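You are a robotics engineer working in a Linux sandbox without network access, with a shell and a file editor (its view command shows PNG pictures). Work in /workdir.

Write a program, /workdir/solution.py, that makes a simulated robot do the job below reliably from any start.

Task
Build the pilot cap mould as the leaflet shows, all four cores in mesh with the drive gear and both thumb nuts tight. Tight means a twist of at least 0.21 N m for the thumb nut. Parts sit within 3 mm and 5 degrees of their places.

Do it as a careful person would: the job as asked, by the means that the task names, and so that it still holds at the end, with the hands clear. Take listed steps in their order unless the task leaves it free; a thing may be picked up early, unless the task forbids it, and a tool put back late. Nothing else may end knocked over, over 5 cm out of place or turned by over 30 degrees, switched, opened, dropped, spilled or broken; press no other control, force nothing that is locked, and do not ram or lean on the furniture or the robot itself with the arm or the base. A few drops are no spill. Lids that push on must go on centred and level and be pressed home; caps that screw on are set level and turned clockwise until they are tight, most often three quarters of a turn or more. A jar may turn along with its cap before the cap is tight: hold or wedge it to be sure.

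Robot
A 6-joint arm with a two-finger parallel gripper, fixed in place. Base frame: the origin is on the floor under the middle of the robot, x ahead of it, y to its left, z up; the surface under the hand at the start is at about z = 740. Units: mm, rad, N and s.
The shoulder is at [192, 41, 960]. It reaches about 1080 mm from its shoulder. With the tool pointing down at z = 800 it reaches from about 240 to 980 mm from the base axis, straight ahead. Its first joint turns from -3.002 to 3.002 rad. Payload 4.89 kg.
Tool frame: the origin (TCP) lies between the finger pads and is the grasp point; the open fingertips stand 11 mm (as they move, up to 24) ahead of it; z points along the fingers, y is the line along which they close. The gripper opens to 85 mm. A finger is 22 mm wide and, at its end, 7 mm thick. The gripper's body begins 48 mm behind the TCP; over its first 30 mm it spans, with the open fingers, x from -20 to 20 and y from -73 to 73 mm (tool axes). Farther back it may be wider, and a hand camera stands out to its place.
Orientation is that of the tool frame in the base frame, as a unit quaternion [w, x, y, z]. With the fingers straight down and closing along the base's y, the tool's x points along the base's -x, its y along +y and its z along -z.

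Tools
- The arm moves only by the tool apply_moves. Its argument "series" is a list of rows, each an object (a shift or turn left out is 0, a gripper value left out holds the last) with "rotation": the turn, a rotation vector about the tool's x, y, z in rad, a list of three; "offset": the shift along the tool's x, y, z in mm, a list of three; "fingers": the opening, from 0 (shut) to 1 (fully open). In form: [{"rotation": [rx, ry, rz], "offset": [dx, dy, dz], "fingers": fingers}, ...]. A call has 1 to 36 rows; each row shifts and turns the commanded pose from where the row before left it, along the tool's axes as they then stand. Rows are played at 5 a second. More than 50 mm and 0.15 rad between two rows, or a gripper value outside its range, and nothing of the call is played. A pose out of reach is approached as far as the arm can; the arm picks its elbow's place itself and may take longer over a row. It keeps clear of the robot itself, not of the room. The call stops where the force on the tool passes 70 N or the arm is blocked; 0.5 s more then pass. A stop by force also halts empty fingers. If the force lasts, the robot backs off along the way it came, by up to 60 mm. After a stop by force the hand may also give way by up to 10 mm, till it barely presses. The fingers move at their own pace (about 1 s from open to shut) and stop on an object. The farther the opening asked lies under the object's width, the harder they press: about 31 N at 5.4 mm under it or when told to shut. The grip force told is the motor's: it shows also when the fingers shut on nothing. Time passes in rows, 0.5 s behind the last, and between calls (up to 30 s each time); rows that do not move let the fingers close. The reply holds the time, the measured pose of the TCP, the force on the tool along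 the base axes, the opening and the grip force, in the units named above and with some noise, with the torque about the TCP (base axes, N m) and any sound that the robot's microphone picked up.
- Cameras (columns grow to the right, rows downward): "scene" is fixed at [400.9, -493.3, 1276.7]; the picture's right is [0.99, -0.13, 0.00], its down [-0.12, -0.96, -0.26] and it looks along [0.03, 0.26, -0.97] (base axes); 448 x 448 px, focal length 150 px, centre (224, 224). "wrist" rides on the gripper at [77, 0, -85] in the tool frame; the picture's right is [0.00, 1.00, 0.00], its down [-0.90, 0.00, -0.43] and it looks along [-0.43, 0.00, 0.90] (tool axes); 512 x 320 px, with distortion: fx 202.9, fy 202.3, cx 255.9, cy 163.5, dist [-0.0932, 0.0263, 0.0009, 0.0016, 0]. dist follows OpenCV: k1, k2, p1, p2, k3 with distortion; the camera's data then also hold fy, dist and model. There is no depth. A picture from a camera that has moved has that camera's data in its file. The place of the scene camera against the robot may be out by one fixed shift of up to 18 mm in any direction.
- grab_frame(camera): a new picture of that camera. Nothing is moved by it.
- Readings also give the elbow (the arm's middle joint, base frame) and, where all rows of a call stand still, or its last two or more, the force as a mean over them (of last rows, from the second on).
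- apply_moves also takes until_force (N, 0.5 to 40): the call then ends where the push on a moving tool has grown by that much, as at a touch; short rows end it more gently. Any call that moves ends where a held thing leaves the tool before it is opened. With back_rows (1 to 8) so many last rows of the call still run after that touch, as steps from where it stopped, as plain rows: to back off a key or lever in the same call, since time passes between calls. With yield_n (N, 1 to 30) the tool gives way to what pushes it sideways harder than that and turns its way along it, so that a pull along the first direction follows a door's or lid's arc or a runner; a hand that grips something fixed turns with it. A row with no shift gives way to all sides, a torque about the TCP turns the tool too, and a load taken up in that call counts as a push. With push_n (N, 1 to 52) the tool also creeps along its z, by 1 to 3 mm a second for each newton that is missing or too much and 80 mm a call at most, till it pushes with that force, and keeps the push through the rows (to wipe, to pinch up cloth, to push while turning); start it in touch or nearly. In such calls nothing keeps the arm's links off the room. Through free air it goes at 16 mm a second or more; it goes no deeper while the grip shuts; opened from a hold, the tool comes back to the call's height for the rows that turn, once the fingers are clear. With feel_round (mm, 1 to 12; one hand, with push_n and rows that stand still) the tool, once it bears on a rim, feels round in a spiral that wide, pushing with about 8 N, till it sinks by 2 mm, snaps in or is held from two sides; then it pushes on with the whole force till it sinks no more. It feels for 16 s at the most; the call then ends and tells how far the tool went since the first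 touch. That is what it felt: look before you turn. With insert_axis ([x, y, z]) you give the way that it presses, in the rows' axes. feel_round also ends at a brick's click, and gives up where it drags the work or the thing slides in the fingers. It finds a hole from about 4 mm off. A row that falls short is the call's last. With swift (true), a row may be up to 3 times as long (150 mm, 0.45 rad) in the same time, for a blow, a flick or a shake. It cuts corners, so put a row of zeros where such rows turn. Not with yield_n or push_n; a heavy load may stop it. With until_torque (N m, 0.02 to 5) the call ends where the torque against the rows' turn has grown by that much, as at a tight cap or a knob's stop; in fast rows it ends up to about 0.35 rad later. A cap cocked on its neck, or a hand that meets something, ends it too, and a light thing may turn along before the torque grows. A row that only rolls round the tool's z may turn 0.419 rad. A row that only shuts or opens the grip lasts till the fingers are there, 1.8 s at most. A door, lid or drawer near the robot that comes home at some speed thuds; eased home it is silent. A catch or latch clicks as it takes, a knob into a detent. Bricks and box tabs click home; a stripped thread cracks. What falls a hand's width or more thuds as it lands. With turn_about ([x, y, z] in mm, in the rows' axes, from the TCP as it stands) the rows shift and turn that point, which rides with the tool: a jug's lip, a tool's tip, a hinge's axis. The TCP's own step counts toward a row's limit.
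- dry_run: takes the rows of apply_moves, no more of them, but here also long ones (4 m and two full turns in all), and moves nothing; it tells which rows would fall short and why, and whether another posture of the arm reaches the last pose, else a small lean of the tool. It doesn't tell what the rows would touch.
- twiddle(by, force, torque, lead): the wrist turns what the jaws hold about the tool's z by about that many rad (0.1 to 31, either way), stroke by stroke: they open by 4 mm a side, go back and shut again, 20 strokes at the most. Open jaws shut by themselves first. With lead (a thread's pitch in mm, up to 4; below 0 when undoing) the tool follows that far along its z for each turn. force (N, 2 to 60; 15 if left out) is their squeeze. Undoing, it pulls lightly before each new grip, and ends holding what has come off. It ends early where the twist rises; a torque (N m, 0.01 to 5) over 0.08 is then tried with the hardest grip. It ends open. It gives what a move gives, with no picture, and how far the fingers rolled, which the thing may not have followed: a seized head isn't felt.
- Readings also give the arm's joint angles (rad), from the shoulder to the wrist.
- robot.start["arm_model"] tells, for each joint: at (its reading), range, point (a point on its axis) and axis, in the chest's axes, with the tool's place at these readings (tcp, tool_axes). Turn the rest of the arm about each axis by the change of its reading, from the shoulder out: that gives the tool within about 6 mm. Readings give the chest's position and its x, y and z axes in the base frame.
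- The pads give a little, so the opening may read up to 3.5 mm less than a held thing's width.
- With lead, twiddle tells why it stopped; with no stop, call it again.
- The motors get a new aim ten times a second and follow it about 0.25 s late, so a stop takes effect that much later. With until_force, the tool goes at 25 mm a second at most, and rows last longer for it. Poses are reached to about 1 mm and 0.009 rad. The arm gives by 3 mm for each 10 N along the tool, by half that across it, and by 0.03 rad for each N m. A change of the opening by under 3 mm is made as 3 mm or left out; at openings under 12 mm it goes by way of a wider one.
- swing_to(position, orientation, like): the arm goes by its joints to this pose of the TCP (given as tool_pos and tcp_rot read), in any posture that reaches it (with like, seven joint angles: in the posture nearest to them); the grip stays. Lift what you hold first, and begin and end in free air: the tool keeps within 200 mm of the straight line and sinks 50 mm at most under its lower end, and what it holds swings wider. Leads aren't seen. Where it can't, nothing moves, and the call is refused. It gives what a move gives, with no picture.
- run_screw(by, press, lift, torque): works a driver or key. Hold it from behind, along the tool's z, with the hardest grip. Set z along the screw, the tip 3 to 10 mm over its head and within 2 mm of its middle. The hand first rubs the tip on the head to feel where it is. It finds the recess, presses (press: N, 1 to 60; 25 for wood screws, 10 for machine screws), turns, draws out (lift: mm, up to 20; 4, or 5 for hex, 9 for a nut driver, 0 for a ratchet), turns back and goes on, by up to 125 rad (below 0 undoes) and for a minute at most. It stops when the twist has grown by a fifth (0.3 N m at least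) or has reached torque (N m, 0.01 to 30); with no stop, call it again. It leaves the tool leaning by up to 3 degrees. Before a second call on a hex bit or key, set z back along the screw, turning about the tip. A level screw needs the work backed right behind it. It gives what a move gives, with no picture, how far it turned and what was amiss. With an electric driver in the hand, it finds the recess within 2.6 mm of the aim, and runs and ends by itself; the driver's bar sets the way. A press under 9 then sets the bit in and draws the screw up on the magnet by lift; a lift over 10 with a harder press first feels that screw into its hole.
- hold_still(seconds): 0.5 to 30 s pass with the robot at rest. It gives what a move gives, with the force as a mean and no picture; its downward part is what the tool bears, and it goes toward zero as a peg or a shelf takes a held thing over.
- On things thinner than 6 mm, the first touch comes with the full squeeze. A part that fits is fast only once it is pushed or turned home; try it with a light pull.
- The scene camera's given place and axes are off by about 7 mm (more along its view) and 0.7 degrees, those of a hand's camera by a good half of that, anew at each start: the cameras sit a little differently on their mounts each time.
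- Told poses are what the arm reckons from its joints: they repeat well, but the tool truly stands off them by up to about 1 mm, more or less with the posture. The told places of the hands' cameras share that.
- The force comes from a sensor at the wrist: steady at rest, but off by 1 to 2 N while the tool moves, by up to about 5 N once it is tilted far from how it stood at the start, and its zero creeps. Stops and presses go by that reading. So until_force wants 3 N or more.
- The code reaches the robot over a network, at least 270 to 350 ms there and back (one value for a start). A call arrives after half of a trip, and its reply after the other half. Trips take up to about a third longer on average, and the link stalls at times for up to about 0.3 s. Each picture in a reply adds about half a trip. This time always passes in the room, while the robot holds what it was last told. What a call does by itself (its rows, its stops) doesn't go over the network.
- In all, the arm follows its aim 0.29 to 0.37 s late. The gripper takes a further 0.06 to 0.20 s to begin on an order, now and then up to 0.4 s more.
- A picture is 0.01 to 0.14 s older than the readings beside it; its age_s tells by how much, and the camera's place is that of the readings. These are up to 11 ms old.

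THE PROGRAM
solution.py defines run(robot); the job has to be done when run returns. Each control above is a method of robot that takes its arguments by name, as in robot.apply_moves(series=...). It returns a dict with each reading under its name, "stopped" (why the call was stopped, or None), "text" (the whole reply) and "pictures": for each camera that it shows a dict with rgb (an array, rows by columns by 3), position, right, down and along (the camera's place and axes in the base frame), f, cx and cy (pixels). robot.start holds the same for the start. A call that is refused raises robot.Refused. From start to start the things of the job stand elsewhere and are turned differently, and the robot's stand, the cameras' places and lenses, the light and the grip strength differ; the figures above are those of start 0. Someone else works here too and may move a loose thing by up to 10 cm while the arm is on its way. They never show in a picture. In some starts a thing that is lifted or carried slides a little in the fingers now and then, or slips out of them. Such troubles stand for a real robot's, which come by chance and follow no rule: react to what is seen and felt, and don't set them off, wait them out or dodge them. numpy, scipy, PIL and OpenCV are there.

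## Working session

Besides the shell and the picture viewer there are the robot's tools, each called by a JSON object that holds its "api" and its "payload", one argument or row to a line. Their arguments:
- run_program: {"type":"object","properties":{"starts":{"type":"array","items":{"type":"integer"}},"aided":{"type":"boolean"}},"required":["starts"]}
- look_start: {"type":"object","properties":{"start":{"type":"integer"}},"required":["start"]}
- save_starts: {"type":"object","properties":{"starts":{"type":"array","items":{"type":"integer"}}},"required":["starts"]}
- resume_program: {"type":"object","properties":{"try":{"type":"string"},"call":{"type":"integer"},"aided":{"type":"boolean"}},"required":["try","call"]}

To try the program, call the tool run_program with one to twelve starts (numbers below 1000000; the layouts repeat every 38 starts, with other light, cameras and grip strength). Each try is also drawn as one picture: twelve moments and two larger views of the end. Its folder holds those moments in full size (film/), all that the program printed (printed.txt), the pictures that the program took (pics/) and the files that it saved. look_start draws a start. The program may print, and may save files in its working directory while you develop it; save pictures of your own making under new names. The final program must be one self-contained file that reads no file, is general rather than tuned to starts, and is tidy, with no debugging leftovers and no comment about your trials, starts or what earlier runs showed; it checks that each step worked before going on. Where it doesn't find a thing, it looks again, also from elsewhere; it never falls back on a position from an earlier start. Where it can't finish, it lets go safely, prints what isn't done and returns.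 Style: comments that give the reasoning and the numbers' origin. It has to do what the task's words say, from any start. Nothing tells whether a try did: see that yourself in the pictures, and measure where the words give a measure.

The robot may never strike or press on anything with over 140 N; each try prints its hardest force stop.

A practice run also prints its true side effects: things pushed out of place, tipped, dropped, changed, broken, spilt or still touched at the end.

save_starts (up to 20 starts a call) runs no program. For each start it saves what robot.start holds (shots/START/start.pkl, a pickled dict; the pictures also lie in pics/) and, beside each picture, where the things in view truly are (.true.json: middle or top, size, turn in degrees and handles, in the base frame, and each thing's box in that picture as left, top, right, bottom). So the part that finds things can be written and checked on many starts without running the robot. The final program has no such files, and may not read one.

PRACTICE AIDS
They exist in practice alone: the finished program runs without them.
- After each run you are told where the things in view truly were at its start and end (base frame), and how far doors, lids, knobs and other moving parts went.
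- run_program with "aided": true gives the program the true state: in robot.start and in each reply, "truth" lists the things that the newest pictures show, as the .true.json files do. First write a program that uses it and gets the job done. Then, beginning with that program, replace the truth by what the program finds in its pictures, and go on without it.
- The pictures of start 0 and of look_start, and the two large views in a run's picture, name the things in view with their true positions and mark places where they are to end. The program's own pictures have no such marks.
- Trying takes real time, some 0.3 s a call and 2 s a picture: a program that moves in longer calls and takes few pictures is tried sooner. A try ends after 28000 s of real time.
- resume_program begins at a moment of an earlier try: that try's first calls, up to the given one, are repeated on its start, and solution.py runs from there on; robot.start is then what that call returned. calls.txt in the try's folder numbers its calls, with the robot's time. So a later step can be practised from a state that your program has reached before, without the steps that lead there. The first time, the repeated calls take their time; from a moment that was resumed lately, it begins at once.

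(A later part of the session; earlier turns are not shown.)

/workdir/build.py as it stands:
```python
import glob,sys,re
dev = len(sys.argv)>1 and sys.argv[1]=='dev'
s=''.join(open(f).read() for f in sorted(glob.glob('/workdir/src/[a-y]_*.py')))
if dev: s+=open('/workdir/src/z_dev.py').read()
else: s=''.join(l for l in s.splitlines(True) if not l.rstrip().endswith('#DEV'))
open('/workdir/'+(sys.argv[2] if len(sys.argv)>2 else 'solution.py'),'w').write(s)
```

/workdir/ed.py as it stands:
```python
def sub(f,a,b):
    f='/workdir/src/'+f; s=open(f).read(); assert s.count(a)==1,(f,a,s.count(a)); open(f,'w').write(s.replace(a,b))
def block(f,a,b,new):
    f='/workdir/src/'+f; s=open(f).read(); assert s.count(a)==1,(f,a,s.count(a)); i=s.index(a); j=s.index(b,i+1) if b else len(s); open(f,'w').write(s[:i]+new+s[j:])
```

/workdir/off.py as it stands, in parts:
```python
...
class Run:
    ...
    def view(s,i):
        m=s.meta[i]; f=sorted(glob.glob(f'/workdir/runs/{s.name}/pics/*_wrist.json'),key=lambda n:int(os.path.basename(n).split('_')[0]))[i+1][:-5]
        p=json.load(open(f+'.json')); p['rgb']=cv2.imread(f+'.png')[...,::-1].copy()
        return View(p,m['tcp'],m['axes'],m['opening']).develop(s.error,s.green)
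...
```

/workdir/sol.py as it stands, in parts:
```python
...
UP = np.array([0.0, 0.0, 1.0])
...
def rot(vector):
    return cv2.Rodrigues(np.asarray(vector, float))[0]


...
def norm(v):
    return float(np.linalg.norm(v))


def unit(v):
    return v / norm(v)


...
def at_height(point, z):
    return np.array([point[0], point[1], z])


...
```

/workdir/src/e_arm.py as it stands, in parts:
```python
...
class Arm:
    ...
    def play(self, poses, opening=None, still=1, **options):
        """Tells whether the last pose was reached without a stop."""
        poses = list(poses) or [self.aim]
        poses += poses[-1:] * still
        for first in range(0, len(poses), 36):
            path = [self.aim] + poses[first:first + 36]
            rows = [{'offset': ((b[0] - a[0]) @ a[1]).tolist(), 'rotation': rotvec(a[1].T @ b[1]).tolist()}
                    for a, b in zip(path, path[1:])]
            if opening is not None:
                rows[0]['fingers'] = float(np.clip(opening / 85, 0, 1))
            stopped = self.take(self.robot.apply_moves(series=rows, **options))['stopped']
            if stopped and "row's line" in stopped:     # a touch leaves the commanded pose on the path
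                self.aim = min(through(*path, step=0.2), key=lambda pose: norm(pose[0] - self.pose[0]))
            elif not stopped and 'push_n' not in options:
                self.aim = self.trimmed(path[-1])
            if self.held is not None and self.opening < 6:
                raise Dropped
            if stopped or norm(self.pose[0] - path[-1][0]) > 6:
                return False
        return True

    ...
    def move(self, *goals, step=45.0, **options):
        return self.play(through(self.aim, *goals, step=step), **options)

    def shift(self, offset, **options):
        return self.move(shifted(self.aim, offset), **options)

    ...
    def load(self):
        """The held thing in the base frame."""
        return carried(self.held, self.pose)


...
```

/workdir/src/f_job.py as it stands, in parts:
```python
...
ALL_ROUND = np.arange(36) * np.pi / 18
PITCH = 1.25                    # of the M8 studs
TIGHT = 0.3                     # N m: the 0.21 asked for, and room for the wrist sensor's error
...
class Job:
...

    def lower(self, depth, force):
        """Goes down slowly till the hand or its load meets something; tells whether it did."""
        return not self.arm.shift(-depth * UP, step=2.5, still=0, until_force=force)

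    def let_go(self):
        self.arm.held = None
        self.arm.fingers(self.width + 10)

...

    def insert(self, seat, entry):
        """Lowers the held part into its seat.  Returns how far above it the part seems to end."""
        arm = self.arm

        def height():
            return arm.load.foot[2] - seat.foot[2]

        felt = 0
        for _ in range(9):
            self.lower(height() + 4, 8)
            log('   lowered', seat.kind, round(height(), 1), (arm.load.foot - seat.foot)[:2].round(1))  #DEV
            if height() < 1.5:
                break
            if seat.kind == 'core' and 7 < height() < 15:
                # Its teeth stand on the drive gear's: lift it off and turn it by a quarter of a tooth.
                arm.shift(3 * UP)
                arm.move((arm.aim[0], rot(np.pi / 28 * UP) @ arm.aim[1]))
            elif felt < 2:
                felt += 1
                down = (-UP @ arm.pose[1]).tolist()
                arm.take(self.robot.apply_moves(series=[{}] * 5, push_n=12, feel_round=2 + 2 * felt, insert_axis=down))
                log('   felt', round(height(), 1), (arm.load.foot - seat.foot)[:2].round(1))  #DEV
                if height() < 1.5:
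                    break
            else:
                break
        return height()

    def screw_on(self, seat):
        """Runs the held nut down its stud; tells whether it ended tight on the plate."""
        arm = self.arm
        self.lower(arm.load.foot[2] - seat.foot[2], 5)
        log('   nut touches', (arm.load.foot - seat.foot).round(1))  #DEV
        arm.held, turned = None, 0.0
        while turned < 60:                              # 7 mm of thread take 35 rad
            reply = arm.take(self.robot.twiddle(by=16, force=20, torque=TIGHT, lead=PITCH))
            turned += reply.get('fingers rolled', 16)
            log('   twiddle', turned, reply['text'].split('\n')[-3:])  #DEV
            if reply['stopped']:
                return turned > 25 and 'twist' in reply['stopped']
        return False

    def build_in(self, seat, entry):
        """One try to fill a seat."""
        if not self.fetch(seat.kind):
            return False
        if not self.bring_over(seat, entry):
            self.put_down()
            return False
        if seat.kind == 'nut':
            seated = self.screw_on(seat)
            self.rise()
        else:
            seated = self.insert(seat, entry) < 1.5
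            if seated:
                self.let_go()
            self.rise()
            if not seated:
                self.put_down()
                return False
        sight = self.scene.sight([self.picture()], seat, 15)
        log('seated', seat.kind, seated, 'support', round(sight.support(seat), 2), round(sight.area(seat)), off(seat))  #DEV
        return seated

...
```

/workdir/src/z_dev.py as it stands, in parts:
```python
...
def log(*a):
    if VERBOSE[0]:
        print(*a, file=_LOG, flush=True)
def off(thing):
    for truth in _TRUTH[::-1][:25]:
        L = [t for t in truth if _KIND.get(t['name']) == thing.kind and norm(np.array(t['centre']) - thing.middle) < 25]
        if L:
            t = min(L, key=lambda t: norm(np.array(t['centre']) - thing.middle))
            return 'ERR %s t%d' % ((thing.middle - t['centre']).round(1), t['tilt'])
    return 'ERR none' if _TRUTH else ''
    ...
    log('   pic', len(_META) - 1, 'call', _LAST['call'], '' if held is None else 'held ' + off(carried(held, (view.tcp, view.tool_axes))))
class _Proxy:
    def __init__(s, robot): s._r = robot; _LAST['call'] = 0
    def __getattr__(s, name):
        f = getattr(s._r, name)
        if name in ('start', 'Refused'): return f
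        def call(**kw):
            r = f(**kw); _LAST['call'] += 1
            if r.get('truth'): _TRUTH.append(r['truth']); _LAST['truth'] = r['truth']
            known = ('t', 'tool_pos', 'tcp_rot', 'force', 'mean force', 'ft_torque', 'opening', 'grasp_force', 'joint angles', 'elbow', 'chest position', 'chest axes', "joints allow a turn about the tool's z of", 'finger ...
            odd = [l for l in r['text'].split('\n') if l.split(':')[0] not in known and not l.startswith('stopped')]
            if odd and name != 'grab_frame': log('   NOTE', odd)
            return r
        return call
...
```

```bash
cd /workdir; python3 - <<'EOF'
from ed import *
block('f_job.py',"    def lower(self, depth, force):","    def let_go",'''    def lower(self, depth, force, step=2.0):
        """Goes down till the hand or its load meets something; tells whether it did.

        A stop takes effect a row and a half late, and the arm gives 0.3 mm a newton: the peak is
        higher than the force asked for by about 5 N for each mm of the step.
        """
        return not self.arm.shift(-depth * UP, step=step, still=0, until_force=force)

''')
block('f_job.py',"    def insert(self, seat, entry):","    def screw_on",'''    def insert(self, seat, entry):
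        """Lowers the held part into its seat; tells whether it got there.

        A hard landing on a rim would tip the part in the fingers, so it enters slowly.  On a
        chamfer the hand lets itself be led; from a flat rim it lifts off and tries beside it.
        """
        arm, above = self.arm, self.arm.aim
        along = unit(at_height(above[1][:, 0], 0))      # the pads fix a part across, so it is less sure this way

        def height():
            return arm.load.foot[2] - seat.foot[2]

        self.lower(height() - entry - 2.5, 4, 1.2)
        for x, y in PECKS:
            arm.move((at_height(above[0] + x * along + y * np.cross(UP, along), arm.aim[0][2]), above[1]), still=0)
            touched, turns = self.lower(height() - entry + 5, 3.5, 0.5), 0
            for _ in range(12):
                if not touched:
                    self.lower(height() + 4, 6)
                before = height()
                log('   lowered', seat.kind, (x, y), round(before, 1), ((arm.load.foot - seat.foot) @ above[1])[:2].round(1))  #DEV
                if before < 1.5:
                    return True
                if seat.kind == 'core' and 7 < before < 15 and turns < 5:
                    # Its teeth stand on the drive gear's: lift it off and turn it by a quarter of a tooth.
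                    arm.shift(3 * UP)
                    arm.move((arm.aim[0], rot(np.pi / 28 * UP) @ arm.aim[1]))
                    touched, turns = False, turns + 1
                    continue
                arm.play([], still=9, push_n=7 if before > entry - 4 else 14, yield_n=1.5, insert_axis=(-UP @ arm.aim[1]).tolist())
                log('   pushed', round(height(), 1), ((arm.load.foot - seat.foot) @ above[1])[:2].round(1), (arm.reply['force'] @ above[1]).round(1))  #DEV
                if height() > before - 0.6:
                    break
                touched = height() > entry - 5
            if height() < entry - 5:                    # it is in the hole, so another place won't help
                return False
            arm.shift((entry + 2.5 - height()) * UP, still=0)
        return False

''')
sub('f_job.py',"seated = self.insert(seat, entry) < 1.5","seated = self.insert(seat, entry)")
sub('f_job.py',"PITCH = 1.25 ","""# Where to try a part that stands on a rim, along and across the pads.  The chamfers catch about 1.5 mm.
PECKS = [(0, 0), (1.8, 0), (-1.8, 0), (0, 2), (0, -2), (3.5, 0), (-3.5, 0)]
PITCH = 1.25 """)
sub('f_job.py',"        if seat.kind == 'nut':\n","        inject(self, seat)  #DEV\n        if seat.kind == 'nut':\n")
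sub('e_arm.py',"            if stopped or norm(self.pose[0] - path[-1][0]) > 6:","            if stopped or norm(self.pose[0] - path[-1][0]) > 6 and 'push_n' not in options:")
sub('z_dev.py',"class _Proxy:","""_INJ = []
def inject(job, seat):
    n = len(job.done)
    if seat.kind == 'bush' and n in (1, 3) and n not in _INJ:
        _INJ.append(n); d = {1: 2.3, 3: -2.0}[n]; log('INJECT', d)
        job.arm.shift(d * job.arm.aim[1][:, 0])
class _Proxy:""")
EOF
python3 build.py dev
```

```text
(no output)
```

{"api": "run_program", "payload": {
  "starts": [2,9,13,14,17,19,21,23,27,29,31,37],
  "aided": true
}}

```text
start 2: the program ran to its end; ended at 743 s after 368 calls; force stops 0; side effects: none; picture: runs/014_start2/film.png
truly, at the start (base frame, mm): bronze bush middle [451.0, 13.0, 754.0], turned 25.0 degrees; geared core middle [757.0, -167.0, 780.0], turned 81.0 degrees; bronze bush middle [398.0, -86.0, 754.0], turned 36.0 degrees; geared core middle [537.0, 156.0, 780.0], turned 115.0 degrees; bronze bush middle [547.0, 65.0, 754.0], turned -66.0 degrees; geared core middle [727.0, 126.0, 783.0], turned 98.0 degrees; bronze bush middle [452.0, -205.0, 754.0], turned 6.0 degrees; geared core middle [693.0, -150.0, 780.0], turned 81.0 degrees; drive gear middle [357.0, -648.0, 753.0], turned -111.0 degrees; guide pillar middle [636.0, -6.0, 796.0], turned -84.0 degrees; black spacer middle [412.0, -322.0, 759.0], turned -35.0 degrees; guide pillar middle [699.0, 1.0, 796.0], turned -84.0 degrees; black spacer middle [398.0, -457.0, 759.0], turned 25.0 degrees; stripper plate middle [678.0, -655.0, 771.0], turned 65.0 degrees; thumb nut middle [715.0, -403.0, 748.0], turned -103.0 degrees; thumb nut middle [496.0, -544.0, 748.0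], turned -37.0 degrees
truly, at the end (base frame, mm): bronze bush middle [440.0, -14.0, 754.0], turned -11.0 degrees; geared core middle [757.0, -167.0, 780.0], turned 81.0 degrees; bronze bush middle [596.0, -280.0, 763.0], turned -129.0 degrees; geared core middle [537.0, 156.0, 780.0], turned 115.0 degrees; geared core middle [727.0, 126.0, 783.0], turned 98.0 degrees; bronze bush middle [595.0, -220.0, 763.0], turned 37.0 degrees; geared core middle [693.0, -150.0, 780.0], turned 81.0 degrees; drive gear middle [357.0, -648.0, 753.0], turned -111.0 degrees; guide pillar middle [636.0, -6.0, 796.0], turned -84.0 degrees; black spacer middle [412.0, -322.0, 759.0], turned -35.0 degrees; guide pillar middle [699.0, 1.0, 796.0], turned -84.0 degrees; stripper plate middle [369.0, 221.0, 758.0], turned 175.0 degrees; thumb nut middle [715.0, -403.0, 748.0], turned -103.0 degrees; core holder middle [661.0, 57.0, 754.0], turned -84.0 degrees
Stopped: no loose bush was found. Not built in: 1 bush, 1 gear, 4 core, 2 pillar, 2 spacer, 1 plate, 2 nut.

start 9: the program ran to its end; ended at 1599 s after 576 calls; force stops 0; side effects: none; picture: runs/014_start9/film.png
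truly, at the start (base frame, mm): bronze bush middle [636.0, 189.0, 754.0], turned 70.0 degrees; geared core middle [491.0, 142.0, 780.0], turned 4.0 degrees; bronze bush middle [563.0, -153.0, 754.0], turned -103.0 degrees; geared core middle [418.0, -127.0, 780.0], turned -110.0 degrees; bronze bush middle [961.0, -43.0, 754.0], turned -108.0 degrees; geared core middle [709.0, -65.0, 758.0], turned -6.0 degrees; bronze bush middle [900.0, -6.0, 754.0], turned 171.0 degrees; geared core middle [643.0, -108.0, 780.0], turned -178.0 degrees; drive gear middle [572.0, -521.0, 753.0], turned -26.0 degrees; guide pillar middle [763.0, -35.0, 796.0], turned -87.0 degrees; black spacer middle [496.0, -610.0, 759.0], turned -176.0 degrees; guide pillar middle [827.0, -32.0, 796.0], turned -87.0 degrees; stripper plate middle [799.0, -699.0, 774.0], turned 147.0 degrees; thumb nut middle [646.0, -601.0, 748.0], turned -119.0 degrees; thumb nut middle [685.0, -518.0, 748.0], turned -73.0 degrees
truly, at the end (base frame, mm): geared core middle [635.0, -270.0, 793.0], turned -17.0 degrees; geared core middle [696.0, -331.0, 793.0], turned 2.0 degrees; geared core middle [635.0, -330.0, 793.0], turned 170.0 degrees; geared core middle [696.0, -270.0, 793.0], turned -165.0 degrees; guide pillar middle [713.0, -218.0, 798.0], turned -117.0 degrees; guide pillar middle [617.0, -382.0, 798.0], turned -178.0 degrees; stripper plate middle [666.0, -300.0, 824.0], turned 90.0 degrees; thumb nut middle [665.0, -382.0, 823.0], turned -140.0 degrees; thumb nut middle [665.0, -218.0, 823.0], turned -83.0 degrees; leaflet middle [921.0, -310.0, 873.0], turned -81.0 degrees; plate rest middle [776.0, -653.0, 749.0], turned -118.0 degrees
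The mould is built and both thumb nuts are tight.

start 13: the program ran to its end; ended at 986 s after 477 calls; force stops 0; side effects: none; picture: runs/014_start13/film.png
truly, at the start (base frame, mm): bronze bush middle [643.0, 235.0, 754.0], turned -27.0 degrees; geared core middle [638.0, 24.0, 780.0], turned -110.0 degrees; bronze bush middle [956.0, 74.0, 754.0], turned -27.0 degrees; geared core middle [612.0, -115.0, 780.0], turned -110.0 degrees; bronze bush middle [573.0, 169.0, 754.0], turned 158.0 degrees; geared core middle [742.0, 67.0, 780.0], turned -84.0 degrees; bronze bush middle [913.0, 0.0, 754.0], turned 13.0 degrees; geared core middle [798.0, 305.0, 780.0], turned 40.0 degrees; drive gear middle [892.0, -149.0, 753.0], turned 121.0 degrees; guide pillar middle [800.0, 87.0, 796.0], turned -94.0 degrees; black spacer middle [952.0, -276.0, 759.0], turned -174.0 degrees; guide pillar middle [863.0, 83.0, 796.0], turned -94.0 degrees; stripper plate middle [607.0, -455.0, 766.0], turned 139.0 degrees; thumb nut middle [888.0, -285.0, 748.0], turned 86.0 degrees; thumb nut middle [625.0, -369.0, 749.0], turned -98.0 degrees
truly, at the end (base frame, mm): bronze bush middle [735.0, -180.0, 763.0], turned -47.0 degrees; geared core middle [795.0, -180.0, 793.0], turned -167.0 degrees; geared core middle [795.0, -119.0, 793.0], turned -100.0 degrees; bronze bush middle [734.0, -119.0, 763.0], turned 159.0 degrees; geared core middle [734.0, -120.0, 793.0], turned 176.0 degrees; bronze bush middle [795.0, -119.0, 763.0], turned 13.0 degrees; geared core middle [735.0, -180.0, 793.0], turned 31.0 degrees; drive gear middle [765.0, -150.0, 790.0], turned 46.0 degrees; guide pillar middle [813.0, -68.0, 798.0], turned -124.0 degrees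; black spacer middle [765.0, -68.0, 787.0], turned 117.0 degrees; stripper plate middle [628.0, 245.0, 758.0], turned 100.0 degrees; core holder middle [836.0, 145.0, 754.0], turned -94.0 degrees
Stopped: no place was found to put a plate down. Not built in: 1 plate, 2 nut.

start 14: the program ran to its end; ended at 1435 s after 513 calls; force stops 0; side effects: none; picture: runs/014_start14/film.png
truly, at the start (base frame, mm): bronze bush middle [587.0, -46.0, 754.0], turned -76.0 degrees; geared core middle [525.0, -15.0, 780.0], turned 40.0 degrees; bronze bush middle [631.0, 121.0, 754.0], turned -30.0 degrees; geared core middle [745.0, -308.0, 780.0], turned 17.0 degrees; bronze bush middle [427.0, -343.0, 754.0], turned -115.0 degrees; geared core middle [755.0, -234.0, 780.0], turned 116.0 degrees; bronze bush middle [747.0, 108.0, 754.0], turned 97.0 degrees; geared core middle [898.0, -156.0, 759.0], turned -79.0 degrees; drive gear middle [456.0, -634.0, 753.0], turned 113.0 degrees; guide pillar middle [689.0, -137.0, 796.0], turned -86.0 degrees; black spacer middle [744.0, -440.0, 759.0], turned 58.0 degrees; guide pillar middle [753.0, -132.0, 796.0], turned -86.0 degrees; black spacer middle [546.0, -535.0, 759.0], turned -164.0 degrees; stripper plate middle [680.0, -747.0, 773.0], turned -149.0 degrees; thumb nut middle [734.0, -547.0, 748.0], turned -179.0 degrees; thumb nut middle [429.0, -498.0, 748.0], turned 69.0 degrees
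truly, at the end (base frame, mm): geared core middle [585.0, -320.0, 793.0], turned 40.0 degrees; geared core middle [645.0, -320.0, 793.0], turned 134.0 degrees; geared core middle [645.0, -381.0, 793.0], turned -34.0 degrees; geared core middle [585.0, -380.0, 793.0], turned 0.0 degrees; guide pillar middle [663.0, -268.0, 798.0], turned -116.0 degrees; guide pillar middle [567.0, -432.0, 798.0], turned -125.0 degrees; stripper plate middle [615.0, -350.0, 824.0], turned 90.0 degrees; thumb nut middle [615.0, -268.0, 823.0], turned 154.0 degrees; thumb nut middle [615.0, -432.0, 823.0], turned 39.0 degrees; plate rest middle [628.0, -675.0, 749.0], turned -69.0 degrees; leaflet middle [966.0, -454.0, 873.0], turned -87.0 degrees; core holder middle [716.0, -75.0, 754.0], turned -86.0 degrees
The mould is built and both thumb nuts are tight.

start 17: the program ran to its end; ended at 1438 s after 527 calls; force stops 0; side effects: none; picture: runs/014_start17/film.png
truly, at the start (base frame, mm): bronze bush middle [523.0, 119.0, 754.0], turned 133.0 degrees; geared core middle [615.0, -79.0, 780.0], turned -134.0 degrees; bronze bush middle [460.0, -109.0, 754.0], turned 172.0 degrees; geared core middle [483.0, -285.0, 780.0], turned 123.0 degrees; bronze bush middle [800.0, -362.0, 754.0], turned 167.0 degrees; geared core middle [780.0, -342.0, 759.0], turned -121.0 degrees; bronze bush middle [696.0, 111.0, 754.0], turned -56.0 degrees; geared core middle [783.0, -239.0, 780.0], turned 164.0 degrees; drive gear middle [759.0, -449.0, 753.0], turned 72.0 degrees; guide pillar middle [695.0, -110.0, 796.0], turned -97.0 degrees; black spacer middle [423.0, -603.0, 759.0], turned 9.0 degrees; guide pillar middle [758.0, -118.0, 796.0], turned -97.0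 degrees; black spacer middle [592.0, -842.0, 759.0], turned 109.0 degrees; stripper plate middle [684.0, -645.0, 776.0], turned 135.0 degrees; thumb nut middle [469.0, -361.0, 748.0], turned -174.0 degrees; core holder middle [734.0, -55.0, 754.0], turned -97.0 degrees
truly, at the end (base frame, mm): geared core middle [645.0, -380.0, 793.0], turned -118.0 degrees; geared core middle [645.0, -319.0, 793.0], turned -2.0 degrees; geared core middle [585.0, -380.0, 793.0], turned 120.0 degrees; geared core middle [585.0, -319.0, 793.0], turned 111.0 degrees; guide pillar middle [663.0, -268.0, 798.0], turned -47.0 degrees; guide pillar middle [567.0, -432.0, 798.0], turned -137.0 degrees; stripper plate middle [614.0, -349.0, 824.0], turned 90.0 degrees; thumb nut middle [615.0, -432.0, 823.0], turned 159.0 degrees; thumb nut middle [615.0, -268.0, 823.0], turned -108.0 degrees; leaflet middle [938.0, -332.0, 873.0], turned -85.0 degrees; plate rest middle [789.0, -655.0, 749.0], turned -92.0 degrees; core holder middle [734.0, -55.0, 754.0], turned -97.0 degrees
The mould is built and both thumb nuts are tight.

start 19: the program ran to its end; ended at 1316 s after 489 calls; force stops 0; side effects: none; picture: runs/014_start19/film.png
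truly, at the start (base frame, mm): bronze bush middle [565.0, -103.0, 754.0], turned 57.0 degrees; geared core middle [683.0, 130.0, 780.0], turned 161.0 degrees; bronze bush middle [849.0, -176.0, 754.0], turned 159.0 degrees; geared core middle [729.0, -125.0, 780.0], turned 5.0 degrees; bronze bush middle [639.0, -113.0, 754.0], turned 96.0 degrees; geared core middle [487.0, -1.0, 780.0], turned 127.0 degrees; bronze bush middle [579.0, -179.0, 754.0], turned 25.0 degrees; geared core middle [589.0, 161.0, 780.0], turned 160.0 degrees; drive gear middle [596.0, -394.0, 753.0], turned 81.0 degrees; guide pillar middle [823.0, -75.0, 796.0], turned -83.0 degrees; black spacer middle [696.0, -652.0, 759.0], turned -159.0 degrees; guide pillar middle [886.0, -68.0, 796.0], turned -83.0 degrees; black spacer middle [549.0, -490.0, 759.0], turned 130.0 degrees; stripper plate middle [874.0, -639.0, 776.0], turned 153.0 degrees; thumb nut middle [611.0, -582.0, 748.0], turned 48.0 degrees; thumb nut middle [802.0, -722.0, 748.0], turned 30.0 degrees
truly, at the end (base frame, mm): geared core middle [685.0, -269.0, 793.0], turned 161.0 degrees; geared core middle [745.0, -269.0, 793.0], turned 25.0 degrees; geared core middle [745.0, -330.0, 793.0], turned 87.0 degrees; geared core middle [685.0, -330.0, 793.0], turned 146.0 degrees; guide pillar middle [763.0, -218.0, 798.0], turned -103.0 degrees; guide pillar middle [667.0, -382.0, 798.0], turned -44.0 degrees; stripper plate middle [716.0, -300.0, 824.0], turned 90.0 degrees; thumb nut middle [715.0, -218.0, 823.0], turned 41.0 degrees; thumb nut middle [715.0, -382.0, 823.0], turned 33.0 degrees; plate rest middle [900.0, -602.0, 749.0], turned -85.0 degrees; leaflet middle [1077.0, -278.0, 873.0], turned -101.0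 degrees; core holder middle [848.0, -12.0, 754.0], turned -83.0 degrees
The mould is built and both thumb nuts are tight.

start 21: the program ran to its end; ended at 1525 s after 564 calls; force stops 0; side effects: none; picture: runs/014_start21/film.png
truly, at the start (base frame, mm): bronze bush middle [517.0, 111.0, 754.0], turned -59.0 degrees; geared core middle [400.0, -56.0, 780.0], turned -121.0 degrees; bronze bush middle [778.0, 27.0, 754.0], turned 164.0 degrees; geared core middle [716.0, -262.0, 780.0], turned 66.0 degrees; bronze bush middle [736.0, 134.0, 754.0], turned 56.0 degrees; geared core middle [519.0, -28.0, 783.0], turned 77.0 degrees; bronze bush middle [396.0, -337.0, 754.0], turned 167.0 degrees; geared core middle [408.0, -311.0, 759.0], turned -104.0 degrees; guide pillar middle [605.0, -153.0, 796.0], turned -70.0 degrees; black spacer middle [732.0, -422.0, 759.0], turned -48.0 degrees; guide pillar middle [665.0, -131.0, 796.0], turned -70.0 degrees; black spacer middle [701.0, -542.0, 759.0], turned -150.0 degrees; stripper plate middle [721.0, -684.0, 776.0], turned -98.0 degrees; thumb nut middle [709.0, -336.0, 748.0], turned 175.0 degrees; core holder middle [615.0, -85.0, 754.0], turned -70.0 degrees
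truly, at the end (base frame, mm): geared core middle [595.0, -380.0, 793.0], turned 70.0 degrees; geared core middle [595.0, -319.0, 793.0], turned 86.0 degrees; geared core middle [535.0, -320.0, 793.0], turned 43.0 degrees; geared core middle [535.0, -380.0, 793.0], turned 157.0 degrees; guide pillar middle [613.0, -267.0, 798.0], turned -10.0 degrees; guide pillar middle [517.0, -432.0, 798.0], turned -120.0 degrees; stripper plate middle [565.0, -350.0, 824.0], turned 90.0 degrees; thumb nut middle [565.0, -268.0, 823.0], turned 134.0 degrees; thumb nut middle [565.0, -432.0, 823.0], turned -6.0 degrees; leaflet middle [879.0, -343.0, 873.0], turned -89.0 degrees; core holder middle [615.0, -85.0, 754.0], turned -70.0 degrees; plate rest middle [721.0, -684.0, 749.0], turned -98.0 degrees
The mould is built and both thumb nuts are tight.

start 23: the program did not end by itself; ended at 82 s after 50 calls; force stops 0; side effects: none; picture: runs/014_start23/film.png
truly, at the start (base frame, mm): bronze bush middle [860.0, -124.0, 754.0], turned -33.0 degrees; geared core middle [494.0, -50.0, 780.0], turned 132.0 degrees; bronze bush middle [566.0, 82.0, 754.0], turned 123.0 degrees; geared core middle [486.0, -131.0, 780.0], turned -152.0 degrees; bronze bush middle [424.0, -281.0, 754.0], turned 34.0 degrees; geared core middle [771.0, -322.0, 780.0], turned 128.0 degrees; bronze bush middle [501.0, -338.0, 754.0], turned -153.0 degrees; geared core middle [753.0, -247.0, 780.0], turned -117.0 degrees; drive gear middle [562.0, -625.0, 753.0], turned 179.0 degrees; guide pillar middle [698.0, -150.0, 796.0], turned -100.0 degrees; black spacer middle [497.0, -453.0, 759.0], turned 161.0 degrees; guide pillar middle [761.0, -161.0, 796.0], turned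 -100.0 degrees; black spacer middle [798.0, -430.0, 759.0], turned -24.0 degrees; stripper plate middle [733.0, -658.0, 776.0], turned 95.0 degrees; thumb nut middle [612.0, -813.0, 748.0], turned 148.0 degrees; thumb nut middle [718.0, -820.0, 748.0], turned 66.0 degrees
truly, at the end (base frame, mm): geared core middle [494.0, -50.0, 780.0], turned 132.0 degrees; geared core middle [486.0, -131.0, 780.0], turned -152.0 degrees; bronze bush middle [424.0, -281.0, 754.0], turned 34.0 degrees; geared core middle [771.0, -322.0, 780.0], turned 128.0 degrees; bronze bush middle [501.0, -338.0, 754.0], turned -153.0 degrees; geared core middle [753.0, -247.0, 780.0], turned -117.0 degrees; drive gear middle [562.0, -625.0, 753.0], turned 179.0 degrees; guide pillar middle [698.0, -150.0, 796.0], turned -100.0 degrees; black spacer middle [497.0, -453.0, 759.0], turned 161.0 degrees; black spacer middle [798.0, -430.0, 759.0], turned -24.0 degrees; stripper plate middle [733.0, -658.0, 776.0], turned 95.0 degrees; thumb nut middle [612.0, -813.0, 748.0], turned 148.0 degrees; thumb nut middle [718.0, -820.0, 748.0], turned 66.0 degrees; leaflet middle [940.0, -447.0, 873.0], turned -90.0 degrees; core holder middle [740.0, -97.0, 754.0], turned -100.0 degrees; plate rest middle [745.0, -705.0, 749.0], turned -92.0 degrees

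start 27: the program ran to its end; ended at 643 s after 299 calls; force stops 0; side effects: none; picture: runs/014_start27/film.png
truly, at the start (base frame, mm): bronze bush middle [540.0, -56.0, 754.0], turned 121.0 degrees; geared core middle [811.0, 148.0, 780.0], turned 147.0 degrees; bronze bush middle [600.0, -92.0, 754.0], turned 29.0 degrees; geared core middle [859.0, 49.0, 780.0], turned -80.0 degrees; bronze bush middle [594.0, -157.0, 754.0], turned -63.0 degrees; geared core middle [431.0, -59.0, 780.0], turned 156.0 degrees; bronze bush middle [769.0, -230.0, 754.0], turned 23.0 degrees; geared core middle [742.0, -201.0, 758.0], turned -35.0 degrees; drive gear middle [752.0, -327.0, 753.0], turned 124.0 degrees; guide pillar middle [680.0, -69.0, 796.0], turned -89.0 degrees; black spacer middle [522.0, -752.0, 759.0], turned -87.0 degrees; guide pillar middle [744.0, -68.0, 796.0], turned -89.0 degrees; black spacer middle [560.0, -494.0, 759.0], turned -147.0 degrees; stripper plate middle [665.0, -686.0, 776.0], turned -83.0 degrees; thumb nut middle [606.0, -464.0, 748.0], turned -178.0 degrees; thumb nut middle [615.0, -761.0, 748.0], turned 19.0 degrees
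truly, at the end (base frame, mm): bronze bush middle [540.0, -56.0, 754.0], turned 121.0 degrees; geared core middle [811.0, 148.0, 780.0], turned 147.0 degrees; bronze bush middle [645.0, -269.0, 763.0], turned 39.0 degrees; geared core middle [859.0, 49.0, 780.0], turned -80.0 degrees; bronze bush middle [664.0, -122.0, 754.0], turned -54.0 degrees; geared core middle [431.0, -59.0, 780.0], turned 156.0 degrees; bronze bush middle [759.0, -282.0, 754.0], turned -35.0 degrees; geared core middle [742.0, -201.0, 758.0], turned -35.0 degrees; drive gear middle [752.0, -328.0, 753.0], turned 124.0 degrees; guide pillar middle [680.0, -69.0, 796.0], turned -89.0 degrees; black spacer middle [522.0, -752.0, 759.0], turned -87.0 degrees; guide pillar middle [744.0, -68.0, 796.0], turned -89.0 degrees; black spacer middle [560.0, -494.0, 759.0], turned -147.0 degrees; stripper plate middle [665.0, -686.0, 776.0], turned -83.0 degrees; thumb nut middle [606.0, -464.0, 748.0], turned -178.0 degrees; leaflet middle [967.0, -243.0, 873.0], turned -85.0 degrees
Stopped: a bush could not be built in. Not built in: 3 bush, 1 gear, 4 core, 2 pillar, 2 spacer, 1 plate, 2 nut.

start 29: the program ran to its end; ended at 1698 s after 631 calls; force stops 0; side effects: none; picture: runs/014_start29/film.png
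truly, at the start (base frame, mm): bronze bush middle [382.0, 2.0, 754.0], turned 29.0 degrees; geared core middle [718.0, -222.0, 759.0], turned -27.0 degrees; bronze bush middle [388.0, -337.0, 754.0], turned -34.0 degrees; geared core middle [506.0, -124.0, 780.0], turned -98.0 degrees; bronze bush middle [739.0, -249.0, 754.0], turned -42.0 degrees; geared core middle [416.0, -105.0, 780.0], turned -127.0 degrees; bronze bush middle [506.0, -26.0, 754.0], turned 161.0 degrees; geared core middle [553.0, -181.0, 758.0], turned 5.0 degrees; drive gear middle [470.0, -769.0, 753.0], turned 138.0 degrees; guide pillar middle [650.0, -118.0, 796.0], turned -90.0 degrees; black spacer middle [446.0, -470.0, 759.0], turned -110.0 degrees; guide pillar middle [714.0, -118.0, 796.0], turned -90.0 degrees; black spacer middle [446.0, -526.0, 759.0], turned -17.0 degrees; stripper plate middle [738.0, -769.0, 773.0], turned -162.0 degrees; thumb nut middle [553.0, -530.0, 748.0], turned -54.0 degrees; thumb nut middle [604.0, -621.0, 748.0], turned -126.0 degrees
truly, at the end (base frame, mm): geared core middle [535.0, -319.0, 793.0], turned 89.0 degrees; geared core middle [596.0, -320.0, 793.0], turned -77.0 degrees; geared core middle [596.0, -380.0, 793.0], turned -37.0 degrees; geared core middle [535.0, -380.0, 793.0], turned -148.0 degrees; guide pillar middle [613.0, -268.0, 798.0], turned -58.0 degrees; guide pillar middle [517.0, -432.0, 798.0], turned -140.0 degrees; stripper plate middle [566.0, -350.0, 824.0], turned 90.0 degrees; thumb nut middle [565.0, -268.0, 823.0], turned -74.0 degrees; thumb nut middle [565.0, -432.0, 823.0], turned -34.0 degrees; plate rest middle [750.0, -682.0, 749.0], turned -85.0 degrees; leaflet middle [932.0, -301.0, 873.0],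 turned -94.0 degrees; core holder middle [682.0, -58.0, 754.0], turned -90.0 degrees
The mould is built and both thumb nuts are tight.

start 31: the program ran to its end; ended at 1672 s after 637 calls; force stops 0; side effects: none; picture: runs/014_start31/film.png
truly, at the start (base frame, mm): bronze bush middle [680.0, -405.0, 754.0], turned -165.0 degrees; geared core middle [728.0, -327.0, 759.0], turned 84.0 degrees; bronze bush middle [507.0, -95.0, 754.0], turned 87.0 degrees; geared core middle [847.0, -107.0, 780.0], turned 160.0 degrees; bronze bush middle [429.0, -342.0, 754.0], turned 2.0 degrees; geared core middle [538.0, 47.0, 780.0], turned 58.0 degrees; bronze bush middle [886.0, -193.0, 754.0], turned 148.0 degrees; geared core middle [616.0, -238.0, 772.0], turned 22.0 degrees; drive gear middle [750.0, -433.0, 753.0], turned 72.0 degrees; guide pillar middle [598.0, -190.0, 796.0], turned -89.0 degrees; black spacer middle [481.0, -642.0, 759.0], turned 84.0 degrees; guide pillar middle [662.0, -188.0, 796.0], turned -89.0 degrees; black spacer middle [373.0, -805.0, 759.0], turned 92.0 degrees; stripper plate middle [684.0, -805.0, 776.0], turned 77.0 degrees; thumb nut middle [393.0, -690.0, 748.0], turned 159.0 degrees; thumb nut middle [531.0, -842.0, 748.0], turned 163.0 degrees
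truly, at the end (base frame, mm): geared core middle [535.0, -430.0, 793.0], turned -123.0 degrees; geared core middle [534.0, -369.0, 793.0], turned -164.0 degrees; geared core middle [595.0, -369.0, 793.0], turned 134.0 degrees; geared core middle [595.0, -430.0, 793.0], turned -110.0 degrees; guide pillar middle [613.0, -318.0, 798.0], turned -29.0 degrees; guide pillar middle [517.0, -482.0, 798.0], turned -139.0 degrees; stripper plate middle [565.0, -399.0, 824.0], turned -90.0 degrees; thumb nut middle [565.0, -318.0, 823.0], turned 146.0 degrees; thumb nut middle [565.0, -482.0, 823.0], turned -56.0 degrees; core holder middle [629.0, -129.0, 754.0], turned -89.0 degrees; plate rest middle [723.0, -740.0, 749.0], turned -91.0 degrees; leaflet middle [925.0, -487.0, 873.0], turned -92.0 degrees
The mould is built and both thumb nuts are tight.

start 37: the program ran to its end; ended at 1360 s after 492 calls; force stops 0; side effects: none; picture: runs/014_start37/film.png
truly, at the start (base frame, mm): geared core middle [586.0, 96.0, 780.0], turned -52.0 degrees; bronze bush middle [402.0, -165.0, 754.0], turned 179.0 degrees; geared core middle [708.0, -232.0, 780.0], turned -42.0 degrees; bronze bush middle [448.0, -256.0, 754.0], turned 39.0 degrees; geared core middle [678.0, 82.0, 780.0], turned -158.0 degrees; geared core middle [705.0, -309.0, 780.0], turned 96.0 degrees; drive gear middle [440.0, -539.0, 753.0], turned 53.0 degrees; guide pillar middle [633.0, -125.0, 796.0], turned -90.0 degrees; black spacer middle [678.0, -477.0, 759.0], turned -116.0 degrees; guide pillar middle [697.0, -125.0, 796.0], turned -90.0 degrees; black spacer middle [393.0, -343.0, 759.0], turned 121.0 degrees; stripper plate middle [559.0, -754.0, 775.0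], turned 165.0 degrees; thumb nut middle [635.0, -588.0, 748.0], turned 99.0 degrees
truly, at the end (base frame, mm): geared core middle [535.0, -319.0, 793.0], turned -65.0 degrees; geared core middle [596.0, -380.0, 793.0], turned 62.0 degrees; geared core middle [535.0, -380.0, 793.0], turned -176.0 degrees; geared core middle [596.0, -320.0, 793.0], turned -155.0 degrees; guide pillar middle [613.0, -268.0, 798.0], turned -120.0 degrees; guide pillar middle [517.0, -432.0, 798.0], turned -140.0 degrees; stripper plate middle [565.0, -349.0, 824.0], turned -90.0 degrees; thumb nut middle [565.0, -432.0, 823.0], turned 75.0 degrees; thumb nut middle [565.0, -268.0, 823.0], turned 80.0 degrees; plate rest middle [720.0, -703.0, 749.0], turned -97.0 degrees; leaflet middle [910.0, -276.0, 873.0], turned -82.0 degrees; core holder middle [665.0, -65.0, 754.0], turned -90.0 degrees
The mould is built and both thumb nuts are tight.
```

```bash
cd /workdir; cat > brief.py <<'EOF'
import sys,re
# one compact line of events per run
for run in sys.argv[1:]:
    out=[]
    for l in open(f'/workdir/runs/{run}/log.txt'):
        w=l.split()
        if l.startswith('pick'): out.append('P'+w[1][:2]+('' if w[w.index('swing')+1]=='0.0' else '/'+w[w.index('swing')+1][:-2]))
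        elif l.startswith('inspect'): out.append('i')
        elif l.startswith('seated'): out.append('✓' if w[2]=='True' else '✗')
        elif l.startswith('put down'): out.append('put')
        elif l.startswith('   pushed'): out.append('~')
        elif l.startswith('   lowered') and '(0, 0)' not in l: out.append('k')
        elif l.startswith('   missed'): out.append('MISS')
        elif l.startswith('   no route'): out.append('NOROUTE')
        elif l.startswith('   NOTE'): out.append('NOTE')
        elif l.startswith(('DROPPED','search','make room','Traceback','INJECT','SLID','EVENT')): out.append(w[0]+(':'+w[1] if len(w)>1 else ''))
        elif l.startswith('cpu'): out.append(l.strip())
    print(run,' '.join(out).replace('i P','P').replace(' ✓','✓').replace(' ~','~'))
EOF
python3 brief.py $(cd runs; ls -d 014*); grep -h NOTE runs/014*/log.txt | cut -c1-150 | sort | uniq -c | sort -rn | head; tail -5 runs/014_start23/log.txt | cut -c1-200; cat runs/014_start23/printed.txt | tail
```

```text
014_start13 Pbu~✓ Pbu INJECT:2.3~ k~ k~ k~ k~ k~ k~ put Pbu~✓ Pbu~✓ Pbu INJECT:-2.0~✓ Pge✓ Pco~✓ Pco✓ Pco~✓ Pco✓ i Ppi✓ Ppi~✓ Psp✓ Psp/11 put Psp✓ Ppl~ cpu 62
014_start14 Pbu✓ Pbu INJECT:2.3~ k~ k~ k~ k~ k~ k~ k~ k~ k~ put Pbu✓ Pbu✓ Pbu INJECT:-2.0~ k~ k✓ Pge✓ Pco✓ Pco✓ Pco✓ Pco/86 put Pco✓ Ppi✓ Ppi✓ Psp~✓ Psp✓ Ppl/29~✓ Pnu✓ Pnu✓ cpu 46
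014_start17 Pbu~✓ Pbu INJECT:2.3~✓ Pbu~✓ Pbu/29 put Pbu INJECT:-2.0~~✓ Pge~✓ Pco✓ Pco✓ Pco/74 put Pco✓ Pco/57 put Pco✓ i Ppi~✓ Ppi✓ Psp✓ Psp/20 put Psp✓ Ppl✓ Pnu✓ Pnu✓ cpu 59
014_start19 Pbu~✓ Pbu INJECT:2.3~✓ Pbu~✓ Pbu INJECT:-2.0~~✓ Pge✓ Pco✓ Pco✓ Pco✓ Pco✓ Ppi~✓ Ppi✓ Psp✓ Psp✓ Ppl/37~ put Ppl✓ Pnu✓ Pnu/37 put Pnu✓ cpu 56
014_start2 Pbu✓ Pbu INJECT:2.3~ k~ k~ k~ k~ k~ k~ k~ put Pbu NOTE DROPPED:bush Pbu✓ Pbu~✓ search:bush Ppl/11 put cpu 107
014_start21 Pbu~✓ Pbu INJECT:2.3~ k~ k~ k~ k~ k~ k~ k~ k✓ Pbu~✓ search:bush Pbu/29 put Pbu INJECT:-2.0~✓ Pge~✓ Pco✓ Pco put Pco~✓ Pco✓ Pco/46 put Pco✓ Ppi✓ Ppi~✓ Psp✓ Psp~✓ Ppl/11✓ Pnu✓ Pnu✓ cpu 63
014_start23 
014_start27 Pbu DROPPED:bush Pbu DROPPED:bush Pbu MISS Pbu✓ Pbu MISS Pbu MISS Pbu MISS Pbu MISS Pbu MISS Pbu MISS Pbu MISS Pbu MISS Pbu MISS Pbu MISS Pbu MISS Pbu MISS Pbu MISS Pbu MISS cpu 63
014_start29 Pbu~✓ Pbu INJECT:2.3~ k~ k~ k~ k~ k~ k~ k✓ Pbu~✓ Pbu/11 put Pbu INJECT:-2.0~✓ Pge~✓ Pco~✓ Pco✓ Pco/74 DROPPED:core Pco/74 put Pco/74 put Pco~✓ Pco/74 put Pco/74 put Pco✓ Ppi DROPPED:pillar Ppi~~ put Ppi~✓ Ppi✓ Psp✓ Psp✓ Ppl/37✓ Pnu✓ Pnu✓ cpu 66
014_start31 Pbu~✓ Pbu INJECT:2.3~✓ Pbu✓ Pbu INJECT:-2.0~✓ Pge DROPPED:gear Pge~✓ Pco~ put Pco NOTE DROPPED:core Pco~✓ Pco/46 put Pco✓ Pco/46 put Pco✓ Pco/74 put Pco/74 put Pco✓ Ppi✓ Ppi~ put Ppi✓ Psp✓ Psp~✓ Ppl/29✓ Pnu✓ Pnu/11 put Pnu✓ cpu 69
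014_start37 Pbu~✓ Pbu INJECT:2.3~✓ Pbu✓ Pbu MISS i Pbu DROPPED:bush Pbu INJECT:-2.0~~~ put Pbu✓ Pge✓ Pco~✓ Pco~✓ Pco✓ Pco✓ Ppi~✓ Ppi✓ Psp✓ Psp✓ Ppl✓ Pnu✓ Pnu✓ cpu 58
014_start9 Pbu✓ Pbu i Pbu INJECT:2.3~ k~ k~ k~ k~ k~ k~ k~ k✓ i NOROUTE Pbu/29 put Pbu~✓ i NOROUTE Pbu/20 put Pbu INJECT:-2.0~✓ Pge✓ Pco✓ Pco✓ Pco✓ Pco/86 put Pco/52 put Pco~✓ Ppi✓ Ppi✓ Psp✓ Psp✓ Ppl/29~ put Ppl✓ Pnu✓ Pnu✓ cpu 78
      2    NOTE ['heard: thud']
plain [ 699. -626.  788.] nut [ 696. -628.  768.] -0.6 1.79 0.9 False False
plain [ 756. -620.  788.] core [ 754. -621.  768.] -0.37 1.81 0.79 False True
plain [ 675. -716.  820.] nut [ 673. -741.  769.] -0.5 1.86 0.93 False False
plain [813. -35. 770.] core [825. -31. 740.] -0.58 1.56 0.83 False True
explain [ 858. -125.  770.] pillar [ 866. -117.  740.] 0.0 20 -0.32 329 0.94
```

```bash
cd /workdir; ls -la runs/014_start23; cat runs/014_start23/printed.txt; grep -v "^   at\|^   pic\|route" runs/014_start23/log.txt | cut -c1-140 | head -40; free -m; nproc
```

```text
total 1212
drwxr-xr-x  4 agent agent    4096 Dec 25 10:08 .
drwxr-xr-x 38 agent agent    4096 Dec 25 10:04 ..
-rw-r--r--  1 agent agent    1060 Jan  1  1970 calls.txt
drwxr-xr-x  2 agent agent    4096 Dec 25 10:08 film
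-rw-r--r--  1 agent agent 1120461 Jan  1  1970 film.png
-rw-r--r--  1 agent agent    5396 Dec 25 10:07 log.txt
drwxr-xr-x  2 agent agent    4096 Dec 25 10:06 pics
-rw-r--r--  1 agent agent       0 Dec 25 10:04 printed.txt
-rw-r--r--  1 agent agent   86064 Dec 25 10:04 solution.py
rough [ 2.3 -0.8 -1.7  0.6 -2.7  1.5] [ 614.9 -399.9  740. ]
large leaflet [ 938. -447.  740.] 0.75
large holder [740. -97. 740.] 0.95
large plate [ 733. -658.  761.] 0.88
large rest [ 747. -707.  740.] 0.49
fine [ 1.1  0.2 -1.3 -0.5 -2.8  0.4] [ 614.9 -401.1  740. ] [0. 0. 0.] 100
large leaflet [ 939. -448.  740.] 0.76
large holder [740. -98. 740.] 0.95
large plate [ 732. -659.  760.] 0.88
large rest [ 746. -708.  740.] 0.5
plain [ 498. -335.  770.] bush [ 502. -339.  740.] 0.74 0.86 0.16 True False
plain [564.  79. 770.] bush [567.  81. 740.] 0.73 0.86 0.13 True False
plain [ 546. -623.  752.] gear [ 563. -628.  740.] 0.82 0.91 0.14 True False
plain [ 426. -281.  770.] bush [ 424. -283.  740.] 0.74 0.86 0.1 True False
plain [ 858. -125.  770.] bush [ 863. -126.  740.] 0.71 0.81 0.36 True False
plain [ 612. -812.  752.] nut [ 612. -817.  740.] 0.76 0.87 0.14 True False
plain [ 720. -821.  752.] nut [ 719. -824.  740.] 0.78 0.88 0.14 True False
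plain [495. -50. 820.] core [494. -51. 740.] 0.55 0.84 0.11 True False
plain [ 753. -248.  820.] core [ 753. -249.  740.] 0.63 0.8 0.36 True True
plain [ 486. -131.  820.] core [ 487. -132.  740.] 0.57 0.84 0.0 True False
plain [ 498. -455.  752.] spacer [ 497. -455.  740.] 0.35 0.66 0.12 True False
plain [ 801. -431.  752.] spacer [ 798. -432.  740.] 0.33 0.65 0.08 True False
plain [ 768. -323.  820.] core [ 771. -325.  740.] 0.54 0.79 0.12 True False
plain [ 756. -248.  752.] core [ 753. -248.  740.] 0.48 0.75 0.09 True False
plain [ 759. -161.  846.] pillar [ 761. -162.  746.] 0.68 0.87 1.94 True False
plain [ 699. -149.  846.] pillar [ 698. -151.  746.] 0.46 0.83 0.93 True False
plain [ 717. -749.  788.] bush [ 703. -789.  770.] -0.32 1.79 0.56 False False
plain [ 705. -731.  820.] nut [ 735. -747.  769.] -0.49 1.9 1.07 False False
plain [ 795. -146.  770.] spacer [ 795. -147.  740.] -0.55 1.81 1.13 False True
plain [ 801. -650.  770.] core [ 807. -627.  758.] -0.24 1.8 0.53 False True
plain [ 792. -173.  770.] core [ 798. -184.  740.] -0.49 1.61 0.78 False True
plain [ 687. -734.  788.] bush [ 703. -790.  769.] -0.31 1.8 0.52 False False
plain [807. -74. 770.] core [813. -74. 740.] -0.57 1.62 0.91 False True
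plain [ 786. -737.  788.] nut [ 781. -750.  770.] -0.42 1.87 0.89 False False
plain [ 669. -746.  770.] core [ 692. -757.  740.] -0.38 1.93 1.07 False True
plain [ 762. -677.  788.] core [ 757. -684.  769.] -0.49 1.66 1.01 False True
plain [ 699. -626.  788.] nut [ 696. -628.  768.] -0.6 1.79 0.9 False False
plain [ 756. -620.  788.] core [ 754. -621.  768.] -0.37 1.81 0.79 False True
plain [ 675. -716.  820.] nut [ 673. -741.  769.] -0.5 1.86 0.93 False False
plain [813. -35. 770.] core [825. -31. 740.] -0.58 1.56 0.83 False True
               total        used        free      shared  buff/cache   available
Mem:            3984         345        3662          13         201        3638
Swap:              0           0           0
2
```

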